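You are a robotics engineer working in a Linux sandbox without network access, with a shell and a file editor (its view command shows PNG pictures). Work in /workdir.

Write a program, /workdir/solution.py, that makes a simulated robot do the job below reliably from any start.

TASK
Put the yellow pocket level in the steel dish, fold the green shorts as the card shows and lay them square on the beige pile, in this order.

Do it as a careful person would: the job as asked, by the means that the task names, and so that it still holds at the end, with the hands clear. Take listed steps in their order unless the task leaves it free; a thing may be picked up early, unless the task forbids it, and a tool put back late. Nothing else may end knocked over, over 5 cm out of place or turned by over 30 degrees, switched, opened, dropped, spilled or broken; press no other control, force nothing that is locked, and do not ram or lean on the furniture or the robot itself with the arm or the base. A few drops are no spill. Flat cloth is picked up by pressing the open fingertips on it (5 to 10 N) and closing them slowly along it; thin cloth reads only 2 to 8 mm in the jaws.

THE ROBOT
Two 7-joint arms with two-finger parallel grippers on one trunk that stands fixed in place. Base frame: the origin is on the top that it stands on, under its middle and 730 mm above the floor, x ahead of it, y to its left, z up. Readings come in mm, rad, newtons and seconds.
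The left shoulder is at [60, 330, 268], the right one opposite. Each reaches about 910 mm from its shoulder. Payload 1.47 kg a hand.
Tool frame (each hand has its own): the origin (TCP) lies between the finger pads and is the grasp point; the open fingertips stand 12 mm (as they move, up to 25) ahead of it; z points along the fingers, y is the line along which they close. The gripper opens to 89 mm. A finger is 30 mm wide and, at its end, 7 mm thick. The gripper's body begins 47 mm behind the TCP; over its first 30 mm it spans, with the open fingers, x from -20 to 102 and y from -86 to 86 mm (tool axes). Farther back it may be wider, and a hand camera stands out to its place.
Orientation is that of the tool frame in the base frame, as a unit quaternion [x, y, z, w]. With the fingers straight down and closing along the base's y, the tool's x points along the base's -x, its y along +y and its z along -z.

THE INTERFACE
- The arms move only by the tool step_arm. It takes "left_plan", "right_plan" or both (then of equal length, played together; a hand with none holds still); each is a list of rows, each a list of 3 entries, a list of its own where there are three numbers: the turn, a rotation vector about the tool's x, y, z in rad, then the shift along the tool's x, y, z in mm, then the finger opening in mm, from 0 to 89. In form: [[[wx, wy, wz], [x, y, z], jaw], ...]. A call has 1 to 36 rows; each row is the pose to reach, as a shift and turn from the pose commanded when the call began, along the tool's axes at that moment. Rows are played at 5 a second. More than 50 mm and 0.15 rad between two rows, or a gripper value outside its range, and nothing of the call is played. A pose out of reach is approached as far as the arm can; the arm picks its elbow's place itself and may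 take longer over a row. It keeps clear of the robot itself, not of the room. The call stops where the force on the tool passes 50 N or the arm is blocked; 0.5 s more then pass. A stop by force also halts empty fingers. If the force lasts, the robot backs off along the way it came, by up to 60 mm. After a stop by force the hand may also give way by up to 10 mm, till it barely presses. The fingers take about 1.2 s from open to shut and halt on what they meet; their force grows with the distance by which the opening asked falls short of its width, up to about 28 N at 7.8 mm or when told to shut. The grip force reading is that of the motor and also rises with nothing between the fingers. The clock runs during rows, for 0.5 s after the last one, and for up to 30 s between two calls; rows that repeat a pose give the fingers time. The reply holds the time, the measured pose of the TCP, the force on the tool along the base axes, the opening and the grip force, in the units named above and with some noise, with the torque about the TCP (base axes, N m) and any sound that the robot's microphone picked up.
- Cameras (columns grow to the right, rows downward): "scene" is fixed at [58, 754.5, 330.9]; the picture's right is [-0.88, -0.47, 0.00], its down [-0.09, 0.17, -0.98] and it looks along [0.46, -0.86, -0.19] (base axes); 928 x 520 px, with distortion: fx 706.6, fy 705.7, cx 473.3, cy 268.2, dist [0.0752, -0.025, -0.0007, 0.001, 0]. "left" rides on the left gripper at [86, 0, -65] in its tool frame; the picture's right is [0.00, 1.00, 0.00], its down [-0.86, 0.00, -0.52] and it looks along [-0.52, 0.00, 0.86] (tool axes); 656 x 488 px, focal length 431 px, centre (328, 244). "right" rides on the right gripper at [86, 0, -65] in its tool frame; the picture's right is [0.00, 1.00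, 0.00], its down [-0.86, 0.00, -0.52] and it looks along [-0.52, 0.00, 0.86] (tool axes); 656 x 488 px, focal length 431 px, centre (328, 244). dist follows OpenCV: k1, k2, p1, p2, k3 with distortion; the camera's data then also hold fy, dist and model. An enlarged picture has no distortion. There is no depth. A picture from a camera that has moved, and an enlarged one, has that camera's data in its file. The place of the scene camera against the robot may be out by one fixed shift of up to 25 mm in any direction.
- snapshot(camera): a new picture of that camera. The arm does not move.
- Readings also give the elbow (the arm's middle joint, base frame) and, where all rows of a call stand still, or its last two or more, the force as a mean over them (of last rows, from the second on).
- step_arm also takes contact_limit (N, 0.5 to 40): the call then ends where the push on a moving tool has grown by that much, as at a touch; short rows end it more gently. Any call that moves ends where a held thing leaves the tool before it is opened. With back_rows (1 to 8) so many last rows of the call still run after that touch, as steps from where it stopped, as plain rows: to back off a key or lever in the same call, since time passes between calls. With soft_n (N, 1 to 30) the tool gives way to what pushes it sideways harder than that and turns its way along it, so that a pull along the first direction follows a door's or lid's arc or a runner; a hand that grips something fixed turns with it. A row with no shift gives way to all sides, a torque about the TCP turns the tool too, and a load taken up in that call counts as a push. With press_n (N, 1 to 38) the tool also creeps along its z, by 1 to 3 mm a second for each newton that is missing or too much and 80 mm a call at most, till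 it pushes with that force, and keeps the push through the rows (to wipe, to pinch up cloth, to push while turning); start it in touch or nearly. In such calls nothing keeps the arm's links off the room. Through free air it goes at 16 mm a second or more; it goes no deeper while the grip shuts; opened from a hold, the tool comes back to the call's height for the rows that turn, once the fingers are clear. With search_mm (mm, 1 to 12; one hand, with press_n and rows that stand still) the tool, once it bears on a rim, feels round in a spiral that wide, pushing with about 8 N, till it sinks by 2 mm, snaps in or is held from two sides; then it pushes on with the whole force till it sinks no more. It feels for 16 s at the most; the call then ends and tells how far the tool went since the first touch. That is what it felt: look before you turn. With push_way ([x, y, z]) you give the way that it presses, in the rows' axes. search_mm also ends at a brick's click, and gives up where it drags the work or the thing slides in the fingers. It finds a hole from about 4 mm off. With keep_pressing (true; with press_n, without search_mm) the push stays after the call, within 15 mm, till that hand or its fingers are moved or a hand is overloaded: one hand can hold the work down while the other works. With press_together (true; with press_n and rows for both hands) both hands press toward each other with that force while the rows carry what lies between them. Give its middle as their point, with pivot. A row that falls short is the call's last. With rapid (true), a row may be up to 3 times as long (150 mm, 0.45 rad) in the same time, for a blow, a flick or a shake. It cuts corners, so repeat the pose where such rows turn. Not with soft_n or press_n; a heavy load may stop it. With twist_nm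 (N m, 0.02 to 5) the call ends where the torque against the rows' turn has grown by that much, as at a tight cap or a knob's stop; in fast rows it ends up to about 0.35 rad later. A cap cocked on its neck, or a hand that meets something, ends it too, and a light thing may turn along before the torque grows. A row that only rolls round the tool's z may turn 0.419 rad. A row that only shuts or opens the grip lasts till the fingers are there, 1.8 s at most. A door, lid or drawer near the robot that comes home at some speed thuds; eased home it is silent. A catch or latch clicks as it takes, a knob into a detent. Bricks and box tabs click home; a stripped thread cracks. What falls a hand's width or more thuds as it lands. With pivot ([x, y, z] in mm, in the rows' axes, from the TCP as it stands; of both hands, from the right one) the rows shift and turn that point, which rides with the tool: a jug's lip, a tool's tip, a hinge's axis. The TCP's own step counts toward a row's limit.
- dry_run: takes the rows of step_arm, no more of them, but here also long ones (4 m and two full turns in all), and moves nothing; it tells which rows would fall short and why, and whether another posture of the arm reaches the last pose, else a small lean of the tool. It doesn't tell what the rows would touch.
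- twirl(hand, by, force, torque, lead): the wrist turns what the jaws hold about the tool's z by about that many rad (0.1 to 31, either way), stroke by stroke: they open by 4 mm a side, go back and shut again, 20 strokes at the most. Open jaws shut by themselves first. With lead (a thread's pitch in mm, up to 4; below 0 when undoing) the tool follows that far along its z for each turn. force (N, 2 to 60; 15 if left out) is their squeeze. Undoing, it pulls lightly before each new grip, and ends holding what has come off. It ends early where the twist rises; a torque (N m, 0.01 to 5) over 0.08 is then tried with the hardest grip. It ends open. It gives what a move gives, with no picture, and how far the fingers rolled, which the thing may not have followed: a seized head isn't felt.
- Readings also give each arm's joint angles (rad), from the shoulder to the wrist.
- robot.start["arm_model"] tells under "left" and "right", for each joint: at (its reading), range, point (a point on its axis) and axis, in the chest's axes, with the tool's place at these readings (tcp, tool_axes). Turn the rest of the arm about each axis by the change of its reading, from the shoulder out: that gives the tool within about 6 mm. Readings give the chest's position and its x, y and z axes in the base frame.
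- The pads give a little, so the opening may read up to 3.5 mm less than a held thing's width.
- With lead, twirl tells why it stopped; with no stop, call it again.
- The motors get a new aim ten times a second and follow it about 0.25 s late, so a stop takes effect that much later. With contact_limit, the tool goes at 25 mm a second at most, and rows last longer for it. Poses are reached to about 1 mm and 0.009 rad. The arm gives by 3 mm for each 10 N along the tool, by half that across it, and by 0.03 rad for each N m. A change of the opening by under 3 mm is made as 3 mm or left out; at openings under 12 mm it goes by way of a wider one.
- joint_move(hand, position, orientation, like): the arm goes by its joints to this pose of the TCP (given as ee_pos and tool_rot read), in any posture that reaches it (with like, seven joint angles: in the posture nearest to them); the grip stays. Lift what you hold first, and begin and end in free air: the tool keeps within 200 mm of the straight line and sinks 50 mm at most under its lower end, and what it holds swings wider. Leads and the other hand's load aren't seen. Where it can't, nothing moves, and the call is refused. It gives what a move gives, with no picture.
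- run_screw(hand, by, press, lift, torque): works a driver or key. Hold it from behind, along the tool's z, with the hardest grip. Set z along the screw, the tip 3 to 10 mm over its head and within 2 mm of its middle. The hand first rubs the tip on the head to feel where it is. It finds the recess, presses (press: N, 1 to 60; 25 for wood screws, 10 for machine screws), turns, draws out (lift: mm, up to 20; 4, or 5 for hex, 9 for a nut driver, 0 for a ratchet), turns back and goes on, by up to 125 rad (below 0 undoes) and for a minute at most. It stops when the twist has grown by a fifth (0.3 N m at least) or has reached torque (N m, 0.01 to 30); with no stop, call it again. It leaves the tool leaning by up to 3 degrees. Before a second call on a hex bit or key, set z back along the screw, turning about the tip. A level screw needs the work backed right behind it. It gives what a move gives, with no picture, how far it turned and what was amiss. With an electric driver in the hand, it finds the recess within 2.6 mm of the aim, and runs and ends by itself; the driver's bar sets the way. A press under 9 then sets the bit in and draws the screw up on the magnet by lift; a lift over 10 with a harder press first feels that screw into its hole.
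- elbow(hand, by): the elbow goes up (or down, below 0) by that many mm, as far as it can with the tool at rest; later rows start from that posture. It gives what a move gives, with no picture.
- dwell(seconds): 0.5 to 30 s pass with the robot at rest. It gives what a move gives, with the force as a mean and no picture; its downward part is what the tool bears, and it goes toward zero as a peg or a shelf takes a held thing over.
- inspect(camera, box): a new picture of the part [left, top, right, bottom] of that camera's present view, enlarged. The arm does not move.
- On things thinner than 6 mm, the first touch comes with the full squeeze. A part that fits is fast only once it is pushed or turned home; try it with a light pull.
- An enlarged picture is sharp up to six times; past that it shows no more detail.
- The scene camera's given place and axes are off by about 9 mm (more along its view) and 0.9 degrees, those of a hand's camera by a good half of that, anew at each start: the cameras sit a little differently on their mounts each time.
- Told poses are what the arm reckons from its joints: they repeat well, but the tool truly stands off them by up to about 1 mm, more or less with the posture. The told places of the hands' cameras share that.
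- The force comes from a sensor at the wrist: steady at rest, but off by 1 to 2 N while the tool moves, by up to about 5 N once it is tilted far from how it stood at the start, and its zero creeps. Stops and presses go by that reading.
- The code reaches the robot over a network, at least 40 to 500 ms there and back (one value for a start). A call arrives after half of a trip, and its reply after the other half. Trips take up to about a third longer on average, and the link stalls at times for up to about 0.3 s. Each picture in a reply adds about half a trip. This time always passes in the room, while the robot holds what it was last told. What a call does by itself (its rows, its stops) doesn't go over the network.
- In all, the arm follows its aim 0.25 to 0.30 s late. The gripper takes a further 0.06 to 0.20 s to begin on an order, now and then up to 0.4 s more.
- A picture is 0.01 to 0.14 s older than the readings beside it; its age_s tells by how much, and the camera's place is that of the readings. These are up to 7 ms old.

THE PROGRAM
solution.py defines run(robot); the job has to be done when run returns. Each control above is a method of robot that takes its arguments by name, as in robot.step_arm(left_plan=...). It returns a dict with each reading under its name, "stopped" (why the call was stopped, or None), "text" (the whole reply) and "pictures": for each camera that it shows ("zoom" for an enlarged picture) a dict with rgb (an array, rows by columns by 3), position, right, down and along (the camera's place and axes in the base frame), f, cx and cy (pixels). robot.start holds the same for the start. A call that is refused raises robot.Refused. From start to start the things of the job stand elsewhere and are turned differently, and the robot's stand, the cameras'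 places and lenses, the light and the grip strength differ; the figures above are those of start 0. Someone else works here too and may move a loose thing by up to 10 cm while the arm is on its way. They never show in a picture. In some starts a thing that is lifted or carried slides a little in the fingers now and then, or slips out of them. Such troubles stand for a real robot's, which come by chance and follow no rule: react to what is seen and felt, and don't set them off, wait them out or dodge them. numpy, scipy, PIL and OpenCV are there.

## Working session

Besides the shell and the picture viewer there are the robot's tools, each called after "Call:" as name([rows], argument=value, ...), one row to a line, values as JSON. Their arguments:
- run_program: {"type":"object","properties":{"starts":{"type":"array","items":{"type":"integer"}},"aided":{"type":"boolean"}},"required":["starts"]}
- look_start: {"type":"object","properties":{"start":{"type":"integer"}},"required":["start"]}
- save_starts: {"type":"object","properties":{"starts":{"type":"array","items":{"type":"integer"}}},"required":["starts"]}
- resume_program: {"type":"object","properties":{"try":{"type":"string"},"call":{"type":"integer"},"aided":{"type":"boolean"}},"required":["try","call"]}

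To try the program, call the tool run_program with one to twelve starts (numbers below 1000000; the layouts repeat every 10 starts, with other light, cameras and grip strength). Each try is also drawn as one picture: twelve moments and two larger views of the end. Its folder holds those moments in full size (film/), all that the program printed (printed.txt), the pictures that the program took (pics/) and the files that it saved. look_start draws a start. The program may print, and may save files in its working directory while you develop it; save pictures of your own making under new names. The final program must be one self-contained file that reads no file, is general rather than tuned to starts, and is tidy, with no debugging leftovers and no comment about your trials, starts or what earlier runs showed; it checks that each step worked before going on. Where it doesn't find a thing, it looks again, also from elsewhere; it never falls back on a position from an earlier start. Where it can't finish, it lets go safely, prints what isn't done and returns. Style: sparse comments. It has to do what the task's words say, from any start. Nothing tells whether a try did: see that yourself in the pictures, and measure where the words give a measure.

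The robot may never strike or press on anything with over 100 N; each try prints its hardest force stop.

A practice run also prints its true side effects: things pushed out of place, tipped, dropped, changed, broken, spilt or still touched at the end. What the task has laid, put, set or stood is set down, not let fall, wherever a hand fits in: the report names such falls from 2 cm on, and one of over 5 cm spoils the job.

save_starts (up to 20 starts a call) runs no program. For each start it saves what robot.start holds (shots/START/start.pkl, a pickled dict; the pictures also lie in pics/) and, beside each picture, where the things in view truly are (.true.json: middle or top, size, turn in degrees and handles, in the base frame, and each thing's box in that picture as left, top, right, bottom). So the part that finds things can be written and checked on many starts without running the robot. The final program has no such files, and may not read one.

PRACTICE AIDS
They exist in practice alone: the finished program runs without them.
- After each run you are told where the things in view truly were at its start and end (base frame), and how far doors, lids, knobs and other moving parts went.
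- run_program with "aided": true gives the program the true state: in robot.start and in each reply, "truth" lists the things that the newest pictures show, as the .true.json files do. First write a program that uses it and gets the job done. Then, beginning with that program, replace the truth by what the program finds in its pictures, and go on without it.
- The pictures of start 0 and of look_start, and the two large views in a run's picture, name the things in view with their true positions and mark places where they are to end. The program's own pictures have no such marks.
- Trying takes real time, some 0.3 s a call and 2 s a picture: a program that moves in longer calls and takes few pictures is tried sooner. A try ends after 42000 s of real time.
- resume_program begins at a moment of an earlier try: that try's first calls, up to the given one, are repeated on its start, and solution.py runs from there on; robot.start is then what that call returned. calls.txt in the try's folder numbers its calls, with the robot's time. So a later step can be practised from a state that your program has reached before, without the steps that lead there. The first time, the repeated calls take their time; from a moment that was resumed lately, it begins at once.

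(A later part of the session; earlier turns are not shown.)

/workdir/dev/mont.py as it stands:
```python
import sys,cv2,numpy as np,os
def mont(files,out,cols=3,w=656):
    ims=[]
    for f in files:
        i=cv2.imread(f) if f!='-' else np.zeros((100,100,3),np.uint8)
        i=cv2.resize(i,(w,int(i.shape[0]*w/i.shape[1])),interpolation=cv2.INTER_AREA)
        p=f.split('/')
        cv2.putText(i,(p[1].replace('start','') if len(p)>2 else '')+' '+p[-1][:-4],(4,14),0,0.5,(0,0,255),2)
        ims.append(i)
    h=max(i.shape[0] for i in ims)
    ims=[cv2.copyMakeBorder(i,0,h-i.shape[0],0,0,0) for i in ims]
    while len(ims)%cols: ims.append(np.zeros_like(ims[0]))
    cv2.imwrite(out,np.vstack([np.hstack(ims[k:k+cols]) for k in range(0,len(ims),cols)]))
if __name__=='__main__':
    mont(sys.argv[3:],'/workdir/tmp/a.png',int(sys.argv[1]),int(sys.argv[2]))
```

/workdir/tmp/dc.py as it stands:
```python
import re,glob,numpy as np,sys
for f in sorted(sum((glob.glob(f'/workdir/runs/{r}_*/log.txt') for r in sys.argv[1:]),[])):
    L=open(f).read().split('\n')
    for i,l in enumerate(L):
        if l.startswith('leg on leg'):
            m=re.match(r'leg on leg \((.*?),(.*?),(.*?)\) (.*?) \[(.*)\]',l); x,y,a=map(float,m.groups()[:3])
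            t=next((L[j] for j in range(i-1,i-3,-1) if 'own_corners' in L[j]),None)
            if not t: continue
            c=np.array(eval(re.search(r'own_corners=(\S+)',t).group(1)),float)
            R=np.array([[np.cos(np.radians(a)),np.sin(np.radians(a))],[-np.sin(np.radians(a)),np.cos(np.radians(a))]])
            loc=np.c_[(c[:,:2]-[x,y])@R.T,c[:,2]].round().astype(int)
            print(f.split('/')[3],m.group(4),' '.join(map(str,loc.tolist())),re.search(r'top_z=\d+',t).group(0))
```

```bash
cd /workdir; for d in runs/039_*; do echo "--- $d $(ls $d | grep '^k' | tr '\n' ' ' | sed 's/.png//g')"; grep -E '^leg on leg|^track|TROUBLE|proud|PASSED|Trace|nipped|!! [^s]|!! stopped.*(N|block)' $d/log.txt | cut -c1-210; done
```

```text
--- runs/039_start180 k01A k02T k03B k04H k05C k06D k07F k08F k09A k10T k11B k12T k13B k14H 
   !! stopped in row 14 (left hand): the force on the tool passed its limit at 72 N (the readings are from after the stop); the commanded pose is now the measured one
leg on leg (617,-209,-52.0) length 486 width 280 area 123151 [-197.1    0.1 -255.9    0.1 -279.9    0.1 -303.   -10.2]
track (225,421,-3.2) (225,421,-3.2) (225,421,-3.2)
   proud [ 5.8 -0.3 -0.9  4.5] size [4.9 4.2] turn 3.7 miss 5.2
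   proud [ 6.3 -1.1  4.2  4.1] size [10.4  3. ] turn 2.9 miss 5.0
PASSED
TROUBLE once more
   nipped 20 t=313.9 real=5991 | l [473, 256, 76] g0.0 F[0.5, 0.1, -0.5]
   nipped 15 t=318.8 real=6122 | l [473, 256, 71] g0.0 F[0.3, 0.3, -0.1]
   nipped 10 t=323.4 real=6292 | l [473, 257, 67] g4.0 F[-0.4, 0.4, 3.0]
--- runs/039_start181 k01A k02T k03B k04H k05C k06D k07F k08F k09A k10T k11B k12T k13B k14H 
leg on leg (611,191,-12.1) length 473 width 271 area 115974 [-190.9    0.6 -247.2    0.1 -271.1   -2.  -287.3  -12.6]
track (151,602,8.7) (141,632,9.4) (111,767,-4.5)
   proud [ 8.6 19.   1.5 -0.5] size [10.1 18.5] turn -4.0 miss 5.1
   proud [13.7 18.   1.7 -0.3] size [15.3 17.7] turn -3.4 miss 4.3
TROUBLE the shorts don't lie neatly on the pile
   nipped 15 t=345.2 real=6492 | l [327, 551, 71] g4.0 F[-0.4, 0.2, 0.1]
--- runs/039_start182 k01A k02T k03A k04T k05B k06H k07C k08D k09F k10F k11A k12T k13B 
TROUBLE the cloth slipped out of the fingers
leg on leg (624,114,-19.8) length 482 width 268 area 115970 [-184.6    1.5 -243.1   -0.2 -268.2   -0.6 -284.7   -8.1]
track (239,666,-13.9) (237,680,-12.7) (238,681,-14.1)
   proud [  5.8 -15.8   5.5  -5.5] size [ 11.3 -21.3] turn -1.8 miss 6.8
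   proud [  6.7 -16.4   5.1  -7.8] size [ 11.9 -24.2] turn -1.4 miss 6.4
TROUBLE the shorts don't lie neatly on the pile
   nipped 15 t=422.9 real=7933 | l [428, 458, 72] g3.5 F[-0.4, 0.1, 1.6]
--- runs/039_start183 k01A k02T k03B k04H k05C k06D k07F k08A k09A k10A k11T k12B 
leg on leg (614,192,-12.6) length 482 width 271 area 115011 [-188.9    0.8 -242.2   -0.3 -271.3   -0.7 -281.2   -6.3]
track (248,678,-11.4) (248,678,-7.4) (248,679,-7.5)
   proud [  3.6 -26.7  32.4  58. ] size [36.  31.3] turn -6.2 miss 11.1
TROUBLE the shorts don't lie neatly on the pile
   nipped 20 t=324.1 real=5636 | l [508, 541, 76] g0.0 F[-0.3, 0.2, -0.1]
   nipped 15 t=328.6 real=5798 | l [508, 542, 71] g0.0 F[0.1, 0.3, 0.1]
   nipped 10 t=333.5 real=5956 | l [508, 541, 66] g0.0 F[0.2, 0.2, -0.1]
   nipped 5 t=339.0 real=6135 | l [508, 541, 62] g0.0 F[-0.2, 0.8, 1.4]
   nipped 0 t=348.6 real=6516 | l [510, 542, 60] g1.6 F[0.2, 0.5, 3.7]
TROUBLE the cloth slipped out of the fingers
   nipped 20 t=394.0 real=7103 | l [551, 506, 76] g0.0 F[-0.2, 0.3, 0.2]
   nipped 15 t=407.8 real=7517 | l [551, 506, 71] g2.0 F[0.0, 0.3, 0.2]
TROUBLE the cloth slipped out of the fingers
--- runs/039_start184 k01A k02T k03B k04H k05C k06T k07B k08H k09C k10D k11F k12A 
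   !! stopped in row 3 (left hand): the force on the tool passed its limit at 103 N (the readings are from after the stop); the commanded pose is now the measured one
leg on leg (619,192,-12.3) length 485 width 273 area 119168 [-188.3    0.8 -248.3   -0.3 -272.9    0.7 -286.2   -3.5]
track (149,556,15.8) (93,680,22.5) (25,689,22.7)
   proud [11.3 24.7 -0.8  1.4] size [10.5 26.1] turn 0.5 miss 5.8
TROUBLE the shorts don't lie neatly on the pile
--- runs/039_start185 k01A k02T k03B k04H k05C k06D k07F k08F k09A k10T k11B k12T k13B 
leg on leg (612,181,-10.8) length 479 width 265 area 114041 [-192.4    1.5 -245.    -0.2 -265.5    0.2 -273.2   -8.7]
track (236,556,6.7) (182,649,21.8) (183,652,17.8)
   proud [15.8 14.3  5.3 -0.8] size [21.1 13.5] turn -5.5 miss 4.8
   proud [15.8 14.   5.5 -1.9] size [21.3 12.1] turn -5.0 miss 4.2
TROUBLE the shorts don't lie neatly on the pile
   nipped 10 t=365.6 real=7089 | l [422, 433, 66] g0.0 F[-0.3, -0.4, 0.8]
   nipped 5 t=371.8 real=7309 | l [424, 434, 66] g2.8 F[1.7, 1.6, 7.6]
--- runs/039_start186 k01A k02T k03B k04H k05C k06D k07F k08F k09A k10T k11B k12T k13B 
leg on leg (612,186,-12.8) length 465 width 280 area 117984 [-197.1    0.2 -247.8    0.3 -280.5   -0.2 -297.1   -0.7]
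track (175,542,4.4) (175,542,4.4) (77,767,-7.9)
   proud [-9.3 23.6  5.2 -8.3] size [-4.1 15.2] turn 0.4 miss 6.7
   proud [-7.6 22.8  6.4 -8.4] size [-1.2 14.4] turn 0.3 miss 5.6
TROUBLE the shorts don't lie neatly on the pile
   nipped 20 t=399.6 real=6703 | l [307, 564, 76] g0.0 F[-0.5, 0.3, 0.1]
   nipped 15 t=424.1 real=7435 | l [307, 565, 71] g0.0 F[-0.2, 0.3, -0.1]
   nipped 10 t=439.2 real=7923 | l [307, 565, 67] g3.6 F[-0.2, -0.2, 1.1]
--- runs/039_start187 k01A k02T k03B k04H k05C k06D k07F k08F k09A k10T k11B k12T k13B 
leg on leg (615,195,-11.3) length 482 width 264 area 117942 [-187.6    2.5 -240.4   -0.9 -264.1    2.  -287.2   -9. ]
track (192,661,-4.4) (190,670,-3.4) (190,670,-4.2)
   proud [  2.7 -17.   -3.5   1.5] size [ -0.8 -15.5] turn 0.1 miss 5.6
   proud [  3.4 -17.2  -2.4  -0.5] size [  0.9 -17.7] turn 0.9 miss 5.4
PASSED
TROUBLE once more
   nipped 10 t=350.1 real=7118 | l [361, 407, 67] g3.1 F[-0.8, 0.1, 0.3]
--- runs/039_start188 k01A k02T k03B k04T k05B k06H k07T k08B k09H k10A k11A k12A k13A 
TROUBLE the corner is no longer there
TROUBLE the corner is no longer there
TROUBLE the corner is no longer there
TROUBLE the corner is no longer there
TROUBLE the corner is no longer there
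--- runs/039_start189 k01A k02T k03B k04H k05T k06B k07T k08B k09H k10C k11D k12F k13F k14A 
leg on leg (635,118,-19.9) length 487 width 275 area 122771 [-181.4   -0.  -250.4    0.1 -275.5    2.3 -297.6  -12.8]
track (165,621,4.8) (153,639,11.8) (154,640,9.9)
   proud [19.   4.7 -5.5 -1.8] size [13.5  2.9] turn -2.9 miss 6.0
   proud [19.4  4.9 -6.3 -1.1] size [13.2  3.9] turn -2.7 miss 5.7
TROUBLE the shorts don't lie neatly on the pile
--- runs/039_start194 k01A k02T k03B k04H k05C k06D k07F k08A k09T k10B k11T k12B k13T k14B 
leg on leg (616,190,-12.9) length 480 width 272 area 120851 [-197.8    0.8 -250.5   -0.  -271.8    0.6 -289.7   -7. ]
track (126,546,17.4) (68,629,32.1) (22,689,22.8)
   proud [ 43.7  20.4 -11.   -0.8] size [32.7 19.6] turn -8.4 miss 6.0
TROUBLE the shorts don't lie neatly on the pile
   nipped 20 t=294.8 real=5988 | l [281, 570, 76] g4.8 F[-0.6, 0.0, 0.1]
--- runs/039_start196 k01A k02T k03B k04H k05C k06D k07F k08F k09A k10T k11B k12T k13B 
leg on leg (605,191,-11.1) length 469 width 257 area 108663 [-185.9    0.9 -237.    -1.2 -256.8   -0.8 -269.6   -8.8]
track (190,613,-5.3) (190,614,-6.5) (75,767,-7.8)
   proud [ -8.3 -18.5   3.3  -1.3] size [ -4.9 -19.9] turn 6.7 miss 7.4
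   proud [ -5.9 -19.    3.5  -0.2] size [ -2.4 -19.1] turn 6.1 miss 6.7
TROUBLE the shorts don't lie neatly on the pile
   nipped 15 t=346.6 real=7170 | l [302, 578, 72] g4.2 F[-1.0, 0.4, 0.9]
```

```bash
cd /workdir; python3 tmp/dc.py 039; python3 dev/mont.py 4 480 runs/039_*/k*D.png; cp tmp/a.png tmp/b.png; python3 dev/mont.py 4 480 $(for d in runs/039_*; do ls $d/k*F.png 2>/dev/null | tail -1; done)
```

```text
039_start181 length 473 width 271 area 115974 [-465, -236, 16] [-461, -284, 15] [-3, -186, 26] [-7, -171, 12] top_z=37
039_start182 length 482 width 268 area 115970 [-478, -263, 10] [-456, -279, 8] [-20, -157, 28] [-14, -173, 13] top_z=45
039_start183 length 482 width 271 area 115011 [-468, -268, 12] [-469, -272, 33] [-9, -180, 27] [-16, -172, 14] top_z=45
039_start184 length 485 width 273 area 119168 [-486, -272, 6] [-456, -279, 17] [-6, -177, 27] [-27, -172, 19] top_z=40
039_start185 length 479 width 265 area 114041 [-479, -262, 3] [-472, -253, 26] [-16, -186, 35] [-19, -162, 21] top_z=48
039_start186 length 465 width 280 area 117984 [-472, -259, 6] [-451, -290, 20] [-1, -183, 10] [-16, -165, 13] top_z=36
039_start187 length 482 width 264 area 117942 [-476, -278, 4] [-473, -274, 20] [-18, -187, 38] [-10, -170, 5] top_z=47
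039_start189 length 487 width 275 area 122771 [-459, -268, 16] [-467, -278, 6] [-26, -172, 26] [-27, -154, 7] top_z=37
039_start194 length 480 width 272 area 120851 [-477, -262, 2] [-462, -279, 15] [-16, -190, 28] [-15, -170, 17] top_z=43
039_start196 length 469 width 257 area 108663 [-451, -262, 9] [-460, -262, 29] [-9, -182, 31] [-15, -171, 23] top_z=47
```

View /workdir/tmp/b.png

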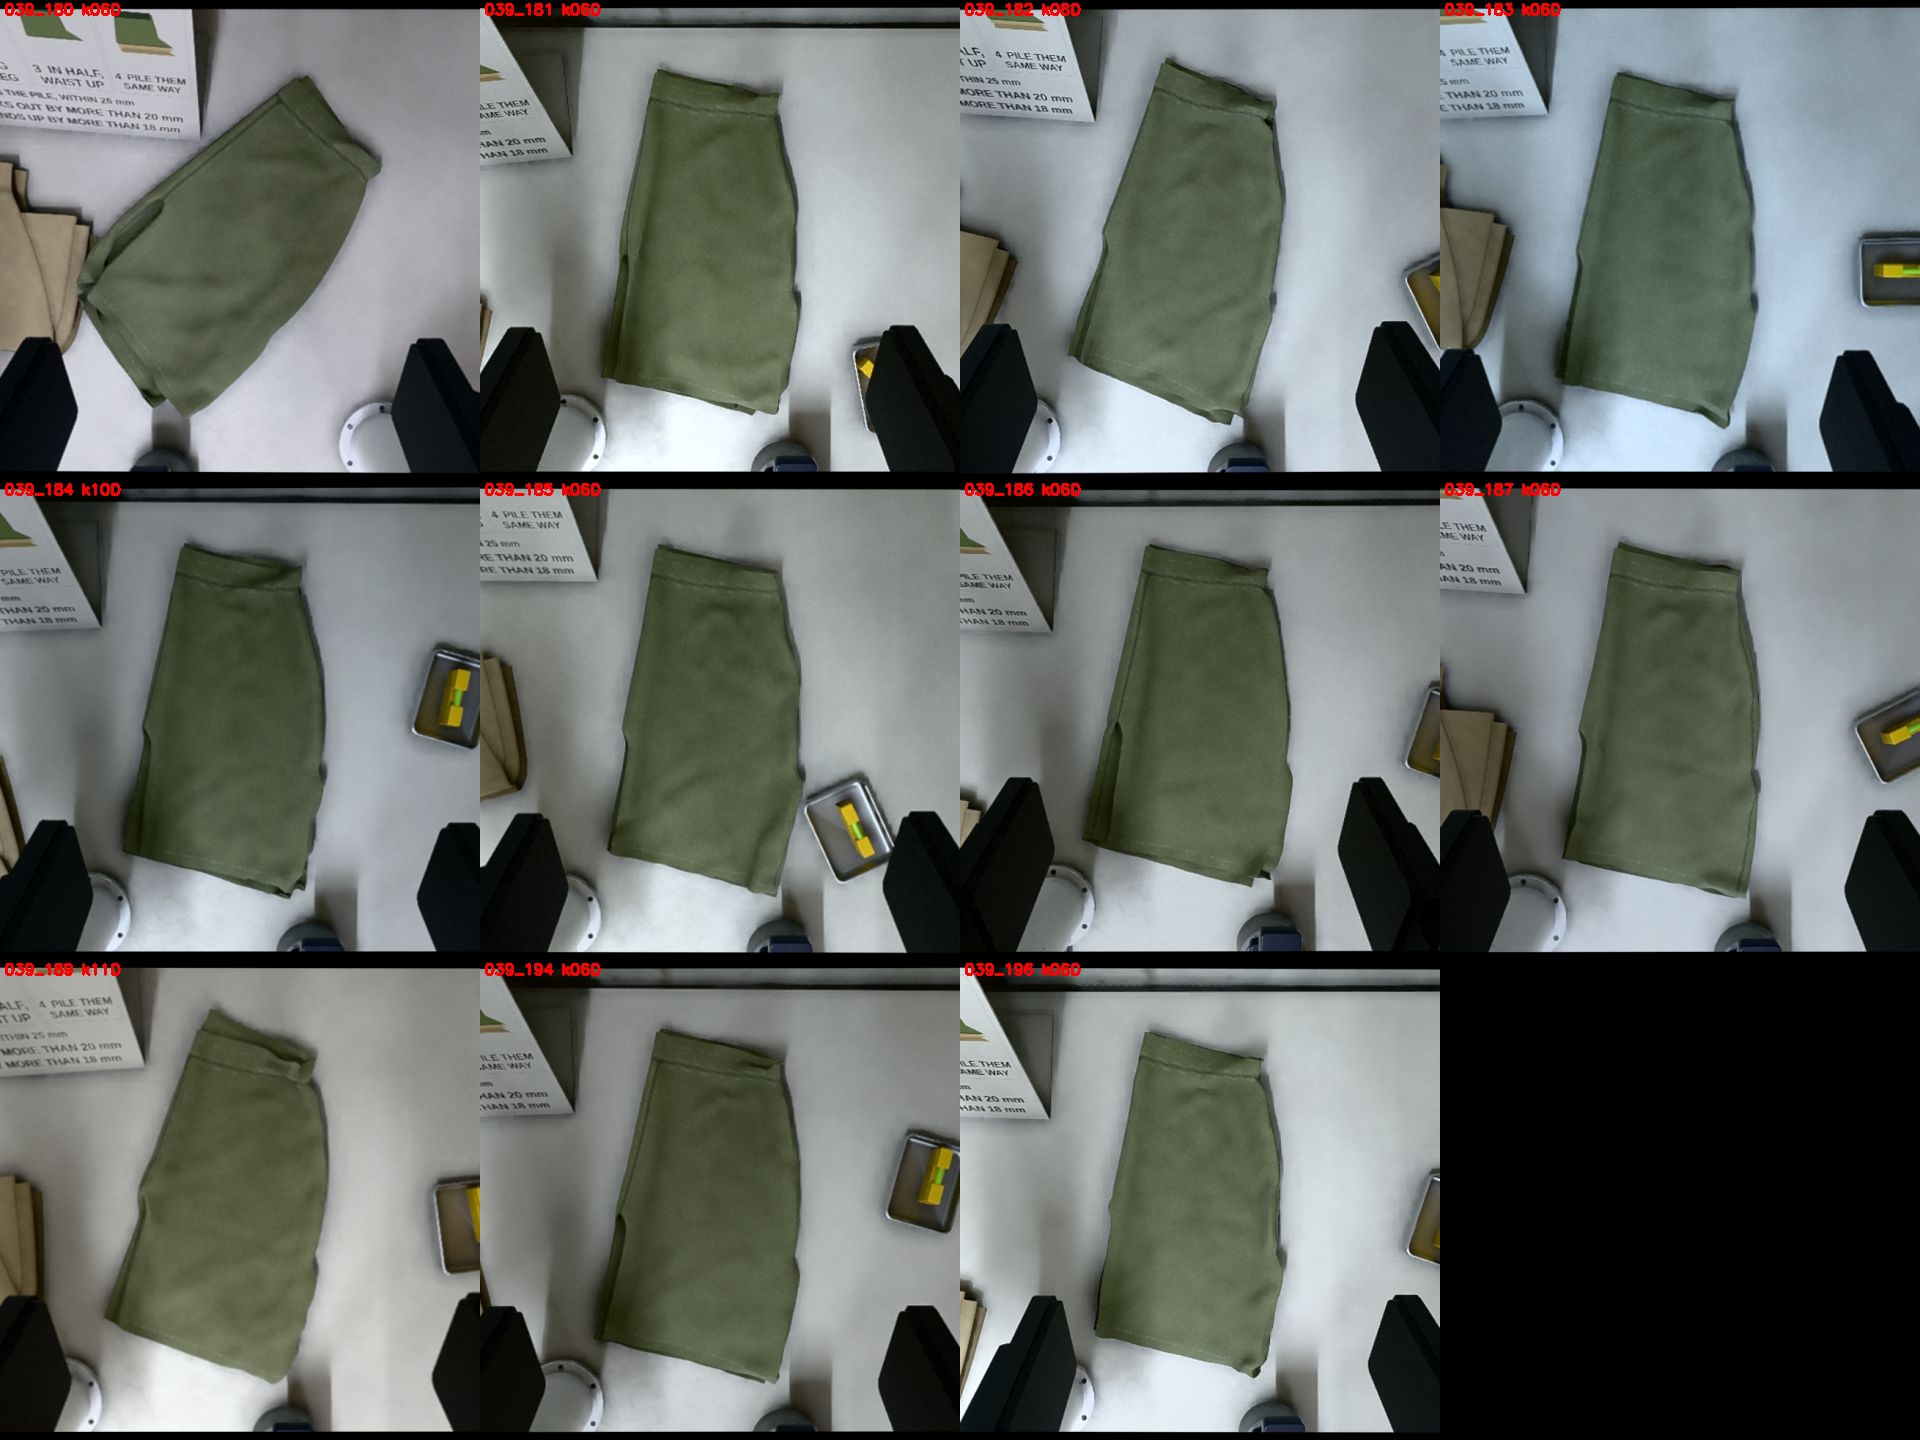

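View /workdir/tmp/a.png

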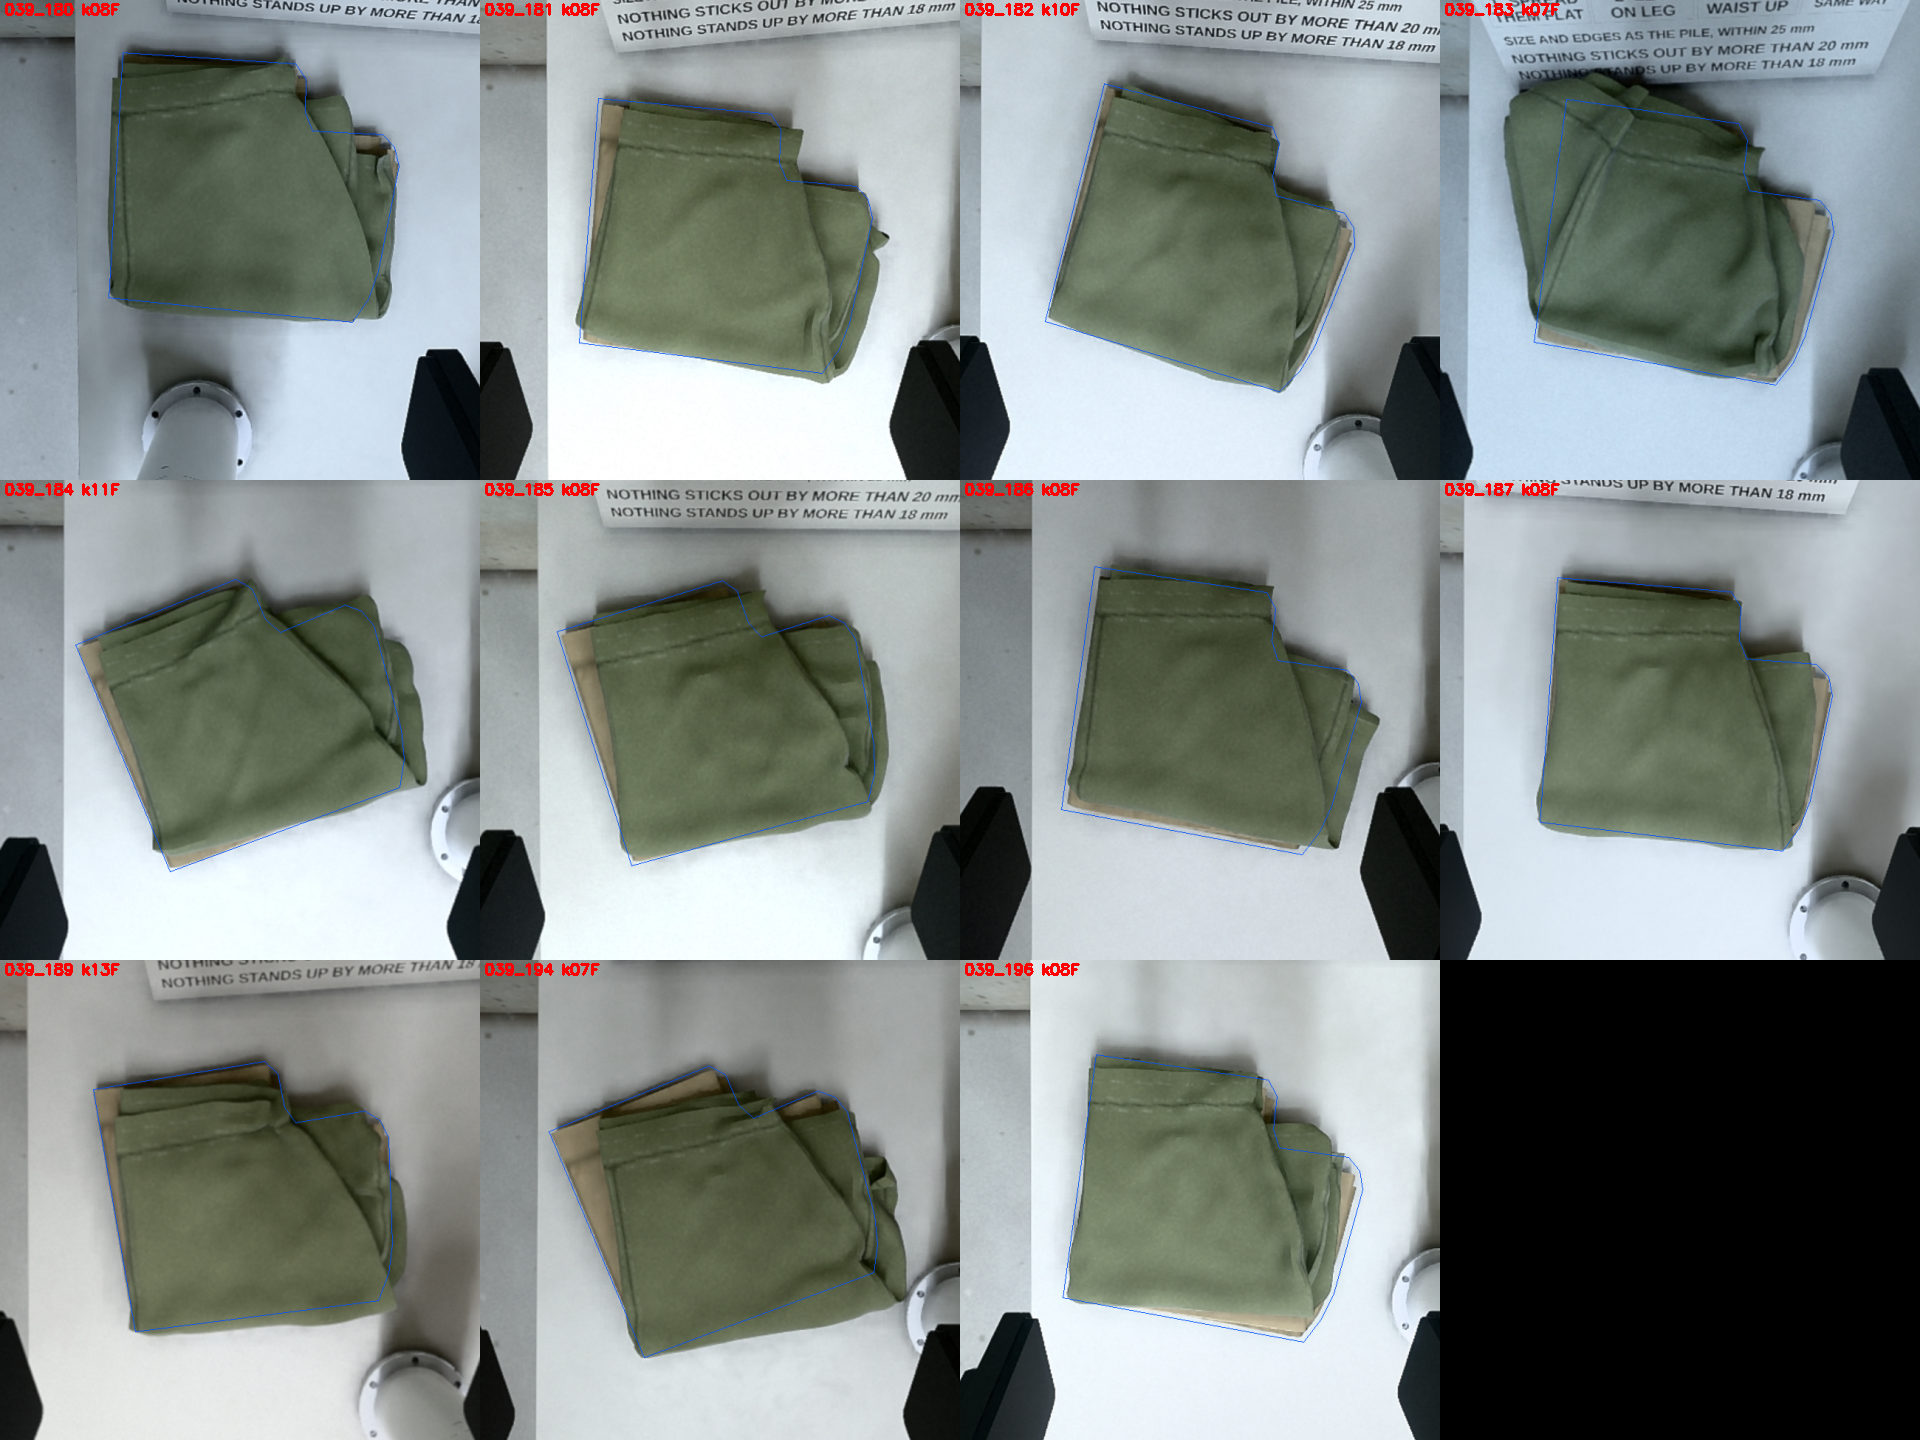

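```bash
cd /workdir; ls runs | tail -15; cat runs/039_start184/log.txt | cut -c1-260 | head -120
```

```text
037_start164
037_start165
037_start168
039_start180
039_start181
039_start182
039_start183
039_start184
039_start185
039_start186
039_start187
039_start188
039_start189
039_start194
039_start196
variant {'rin': 46, 'nip': 25}
   q ('r', [0, -44, 0, 98, 0, 111, 0])
   dish score 0.162
   q ('l', [65, -28, 2, 96, -28, 98, 60])
   q ('l', [-78, -32, 1, 98, 32, 104, -66])
   pile miss 1.1
survey (560,507,2.5) (384,-228,165.0) (30,685,22.6) (244,-137,55.4) [307.6 203.6]
   q ('l', [-14, -37, 1, 113, 33, 109, -93])
   q ('l', [55, -56, 1, 126, -24, 91, 51])
calibrate left [-4.6  2.2] [array([299.5, 205.2]), array([306.3, 202.8])] [array([310.1, 199.1, 579.7]), array([310.5, 199.5, 579.7])]
   q ('r', [1, -42, 0, 117, 32, 102, -81])
   q ('r', [75, -49, -1, 122, -31, 97, 67])
calibrate right [-8.2 -0.9] [array([ 248.7, -125.5]), array([ 239.7, -132.7])] [array([ 289.6, -149.7,  579.8]), array([ 291. , -150.7,  579.1])]
   q ('r', [29, -58, 1, 147, -15, 64, 32])
   dish score 0.159
level (240,-123,55.3) dish (388,-212,165.0) [ 94.7 112.1]
      T yellow pocke centre=[241,-124,16] yaw=55
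      T steel dish top=[386,-208,4] yaw=-106
      T steel dish centre=[386,-208,10] yaw=-106
   q ('r', [49, -32, 0, 163, 0, 49, -6])
   level gripped t=49.9 real=122 | r [238, -123, 29] g18.2 F[-0.3, 0.1, -0.2]
   !! stopped in row 1 (right hand): the force on the tool changed by as much as was asked; the commanded pose now lies on the row's line, as far along as the tool got
   level carried t=57.4 real=146 | r [388, -211, 33] g18.2 F[-0.3, 0.0, 0.2]
   q ('r', [34, -56, 0, 147, -18, 64, 37])
   dish score 0.144
level (389,-212,164.3) dish (388,-214,165.0) [-33.1 -32.9]
      T yellow pocke centre=[389,-211,20] yaw=-15
      T steel dish top=[386,-208,4] yaw=-106
      T steel dish centre=[386,-208,10] yaw=-106
   q ('l', [57, -45, 1, 102, -26, 103, 48])
== k01A t=68.5 real=176 area 59280
      T green work s centre=[293,217,27] own_corners=[[263,243,1],[228,143,1],[420,162,2],[336,282,1]] top_z=97 lies_open=0.24
   q ('r', [54, 33, 1, 81, -1, 66, -54])
   corner right [449.  158.2] -> [447.2 160.9] 115
   touch t=81.2 real=268 | r [423, 176, 28] g54.5 F[-0.1, -0.8, 4.6]
   touch t=82.7 real=322 | r [424, 177, 27] g54.5 F[-0.5, -1.5, 7.1]
   pinched t=87.9 real=491 | r [424, 178, 30] g3.6 F[-0.5, 0.8, 8.0]
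   q
   place [245. -90.] -8 cost 2.0
   carried t=96.1 real=707 | r [198, -416, 299] g3.3 F[-0.2, 0.6, -1.4]
   q ('l', [81, -25, 3, 122, -30, 80, 88])
== k02T t=99.4 real=814 area 61146
      T green work s centre=[211,-271,78] own_corners=[[217,-63,1],[164,-224,2],[208,-462,252],[311,-355,26]] top_z=297 lies_open=0.27
   q ('l', [59, -6, 2, 133, 1, 53, 6])
   corner left [259.5  -8.4] -> [250.5   4.5] 105
   touch t=108.5 real=1060 | l [244, -24, 27] g54.5 F[-1.2, 1.2, 5.9] | r [198, -416, 299] g3.3 F[-0.2, 0.7, -1.4]
   pinched t=113.2 real=1211 | l [246, -26, 30] g5.3 F[0.5, -0.6, 7.6] | r [198, -416, 299] g3.3 F[-0.2, 0.8, -1.6]
   place [500. -60.] -16 cost 2.7
   carried t=117.8 real=1340 | l [280, 248, 518] g4.3 F[-0.3, -0.9, -0.9] | r [151, -206, 518] g3.3 F[-0.1, 0.8, -2.0]
   carried t=119.1 real=1378 | l [283, 252, 519] g4.3 F[-0.4, -1.1, -0.9] | r [150, -209, 520] g3.3 F[0.3, 1.2, -1.4]
      T green work s centre=[211,-9,369] own_corners=[[289,258,428],[140,-72,94],[168,-242,475],[294,-37,302]] top_z=527 lies_open=0.23
   carried t=121.4 real=1448 | l [192, 263, 500] g4.3 F[-0.3, -0.4, -1.1] | r [68, -170, 500] g3.3 F[0.1, 0.7, -1.5]
   carried t=125.7 real=1576 | l [567, 175, 74] g4.3 F[-0.5, -0.5, 0.3] | r [432, -295, 74] g3.3 F[0.2, 0.9, -0.4]
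   q ('r', [71, -28, 3, 103, -29, 95, 68])
== k03B t=132.7 real=1803 area 126560
      T green work s centre=[453,-80,20] own_corners=[[550,172,2],[174,-93,17],[483,-335,1],[569,-95,12]] top_z=81 lies_open=0.51
   q ('r', [56, -41, 3, 161, 2, 59, 31])
   corner right [ 163.6 -100.6] -> [157.9 -99.8] 85
   touch t=140.4 real=2041 | l [567, 175, 74] g4.3 F[-0.1, 0.2, -0.1] | r [187, -105, 24] g54.5 F[-0.7, -1.2, 6.0]
   pinched t=145.5 real=2266 | l [567, 175, 74] g4.3 F[0.0, 0.3, 0.2] | r [188, -104, 27] g4.0 F[0.4, -2.3, 9.4]
   place [110. 105.] -8 cost 1.3
   carried t=150.1 real=2461 | l [401, 302, 540] g4.3 F[0.0, 0.2, -1.4] | r [334, -164, 537] g3.6 F[0.0, 0.3, -1.1]
   carried t=151.3 real=2503 | l [401, 306, 540] g4.3 F[-0.1, 0.1, -1.1] | r [334, -169, 540] g3.6 F[0.2, 0.7, -1.2]
      T green work s centre=[374,94,328] own_corners=[[404,322,445],[331,-185,524],[365,-50,89],[472,249,195]] top_z=545 lies_open=0.18
   carried t=154.3 real=2602 | l [590, 281, 490] g4.3 F[0.0, 0.2, -1.3] | r [523, -195, 490] g3.6 F[-0.2, 0.5, -1.4]
   carried t=159.1 real=2773 | l [214, 271, 90] g4.3 F[-0.3, 0.1, 0.4] | r [164, -81, 90] g3.6 F[0.0, 0.0, -0.1]
   q ('l', [64, -24, 3, 90, -28, 100, 58])
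== k04H t=169.1 real=2893 area 129003
      T green work s centre=[263,102,14] own_corners=[[221,281,21],[131,-80,37],[464,-57,8],[411,297,18]] top_z=101 lies_open=0.52
   q ('r', [32, 5, 5, 121, -1, 54, -62]) ('l', [9, -21, -1, 148, -1, 53, -71])
   corner right [464.7 -61.6] -> [460.5 -63.8] 93
   corner left [414.1 305.1] -> [411.4 308.5] 108
   touch t=183.0 real=2993 | l [396, 282, 24] g56.8 F[-2.0, 0.2, 9.0] | r [436, -45, 24] g56.4 F[-1.0, -0.8, 5.0]
   pinched t=192.2 real=3361 | l [396, 282, 30] g5.9 F[-2.7, -0.3, 8.0] | r [437, -43, 27] g6.3 F[-2.5, 0.8, 8.4]
   place [560. -90.] -8 cost 2.6
   carried t=196.8 real=3531 | l [336, 91, 555] g5.3 F[0.0, 0.2, -1.2] | r [290, -203, 556] g5.0 F[-0.4, 0.5, -1.6]
   carried t=198.0 real=3572 | l [334, 99, 561] g5.3 F[-0.3, 0.0, -1.1] | r [290, -210, 560] g5.0 F[-0.1, 0.3, -1.7]
   carried t=199.3 real=3613 | l [335, 105, 560] g5.3 F[-0.1, -0.1, -1.0] | r [289, -215, 560] g5.0 F[0.1, 0.8, -1.4]
   carried t=200.6 real=3651 | l [336, 110, 561] g5.3 F[-0.3, -1.3, -1.2] | r [289, -220, 560] g5.0 F[0.0, 1.9, -1.4]
      T green work s centre=[310,-45,342] own_corners=[[286,177,120],[254,-271,107],[288,-237,538],[340,125,544]] top_z=566 lies_open=0.11
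   carried t=203.6 real=3742 | l [127, 138, 507] g5.3 F[-0.3, -0.8, -1.3] | r [81, -191, 505] g5.0 F[0.1, 1.3, -1.7]
   carried t=208.1 real=3887 | l [581, 78, 35] g5.6 F[-1.0, -2.3, 1.7] | r [535, -257, 34] g5.0 F[-0.2, 3.0, 0.0]
   q ('l', [60, -1, 17, 67, -31, 104, 66])
== k05C t=218.3 real=4216 area 215545
      T green work s centre=[372,-52,8] own_corners=[[184,229,2],[112,-275,11],[555,-274,4],[609,85,9]] top_z=40 lies_open=0.88
   !! stopped in row 3 (left hand): the force on the tool passed its limit at 103 N (the readings are from after the stop); the commanded pose is now the measured one
   q ('l', [27, 30, 3, 86, -1, 64, -153])
   corner left [619.9  33. ] -> [623.9  31.7] 162
   touch t=233.5 real=4643 | l [598, 33, 27] g46.5 F[-1.6, 1.7, 5.7]
   pinched t=238.8 real=4817 | l [599, 33, 28] g5.0 F[-0.6, 1.0, 8.0]
   q
   place [320. 240.] -16 cost 0.3
   carried t=249.3 real=5100 | l [408, 556, 298] g5.0 F[-0.4, 0.2, -1.1]
   q ('r', [79, 6, 2, 91, -32, 79, 86])
== k06T t=253.3 real=5216 area 83707
      T green work s centre=[353,407,75] own_corners=[[248,372,2],[299,91,12],[437,526,1],[406,571,237]] top_z=291 lies_open=0.34
      T folded beige centre=[202,597,24] yaw=-67
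      T folded beige centre=[181,593,8] yaw=-70
   q ('r', [62, 10, -2, 114, 0, 56, 16])
   corner right [306.8  81.7] -> [301.8  80.5] 84
   touch t=262.5 real=5433 | l [408, 556, 298] g5.0 F[-0.4, 0.1, -1.3] | r [303, 109, 24] g54.5 F[-1.2, -0.7, 5.3]
   pinched t=267.4 real=5553 | l [408, 556, 298] g5.0 F[-0.3, 0.2, -1.2] | r [304, 112, 28] g9.2 F[-1.3, -0.1, 8.1]
   place [590. -30.] 0 cost 1.3
   carried t=272.8 real=5700 | l [295, 208, 517] g5.0 F[-0.1, 0.0, -1.7] | r [291, -270, 517] g4.3 F[0.0, 0.5, -1.3]
      T green work s centre=[290,30,335] own_corners=[[234,165,51],[292,-273,500],[333,82,232],[291,221,455]] top_z=518 lies_open=0.19
   carried t=275.1 real=5766 | l [205, 195, 500] g5.0 F[0.1, 0.3, -1.6] | r [206, -255, 500] g4.3 F[0.1, 0.7, -1.2]
   carried t=279.4 real=5893 | l [588, 214, 73] g5.0 F[-0.1, 1.1, 0.0] | r [591, -274, 76] g4.3 F[-0.1, -0.1, -0.5]
   q ('l', [60, -16, 1, 94, -27, 86, 59])
== k07B t=288.6 real=6157 area 126190
      T green work s centre=[520,31,16] own_corners=[[236,175,10],[592,-277,60],[546,81,5],[593,224,7]] top_z=77 lies_open=0.5
   q ('l', [37, -42, 1, 162, 1, 60, -28])
   corner left [233.8 187.1] -> [227.8 190.5] 90
   touch t=297.3 real=6401 | l [254, 176, 24] g54.5 F[-0.4, 2.1, 5.0] | r [591, -274, 76] g4.3 F[-0.3, -0.1, -0.5]
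   pinched t=302.3 real=6587 | l [255, 175, 27] g4.0 F[0.9, 0.2, 3.6] | r [591, -274, 76] g4.3 F[-0.3, -0.2, -0.4]
   place [110. 105.] -8 cost 1.3
   carried t=306.8 real=6724 | l [403, 308, 535] g3.6 F[0.0, 0.2, -1.2] | r [335, -170, 540] g4.3 F[0.1, 0.0, -1.6]
      T green work s centre=[378,56,287] own_corners=[[403,319,515],[335,-173,524],[414,-121,101],[417,217,69]] top_z=541 lies_open=0.17
   carried t=309.8 real=6802 | l [589, 281, 488] g3.6 F[-0.3, 0.3, -1.3] | r [523, -196, 490] g4.3 F[0.2, 0.2, -2.4]
   carried t=314.2 real=6900 | l [209, 267, 92] g3.6 F[-0.2, 0.4, -0.1] | r [166, -81, 89] g4.3 F[0.0, -0.1, -0.2]
   q ('l', [64, -24, 2, 89, -28, 100, 58])
```

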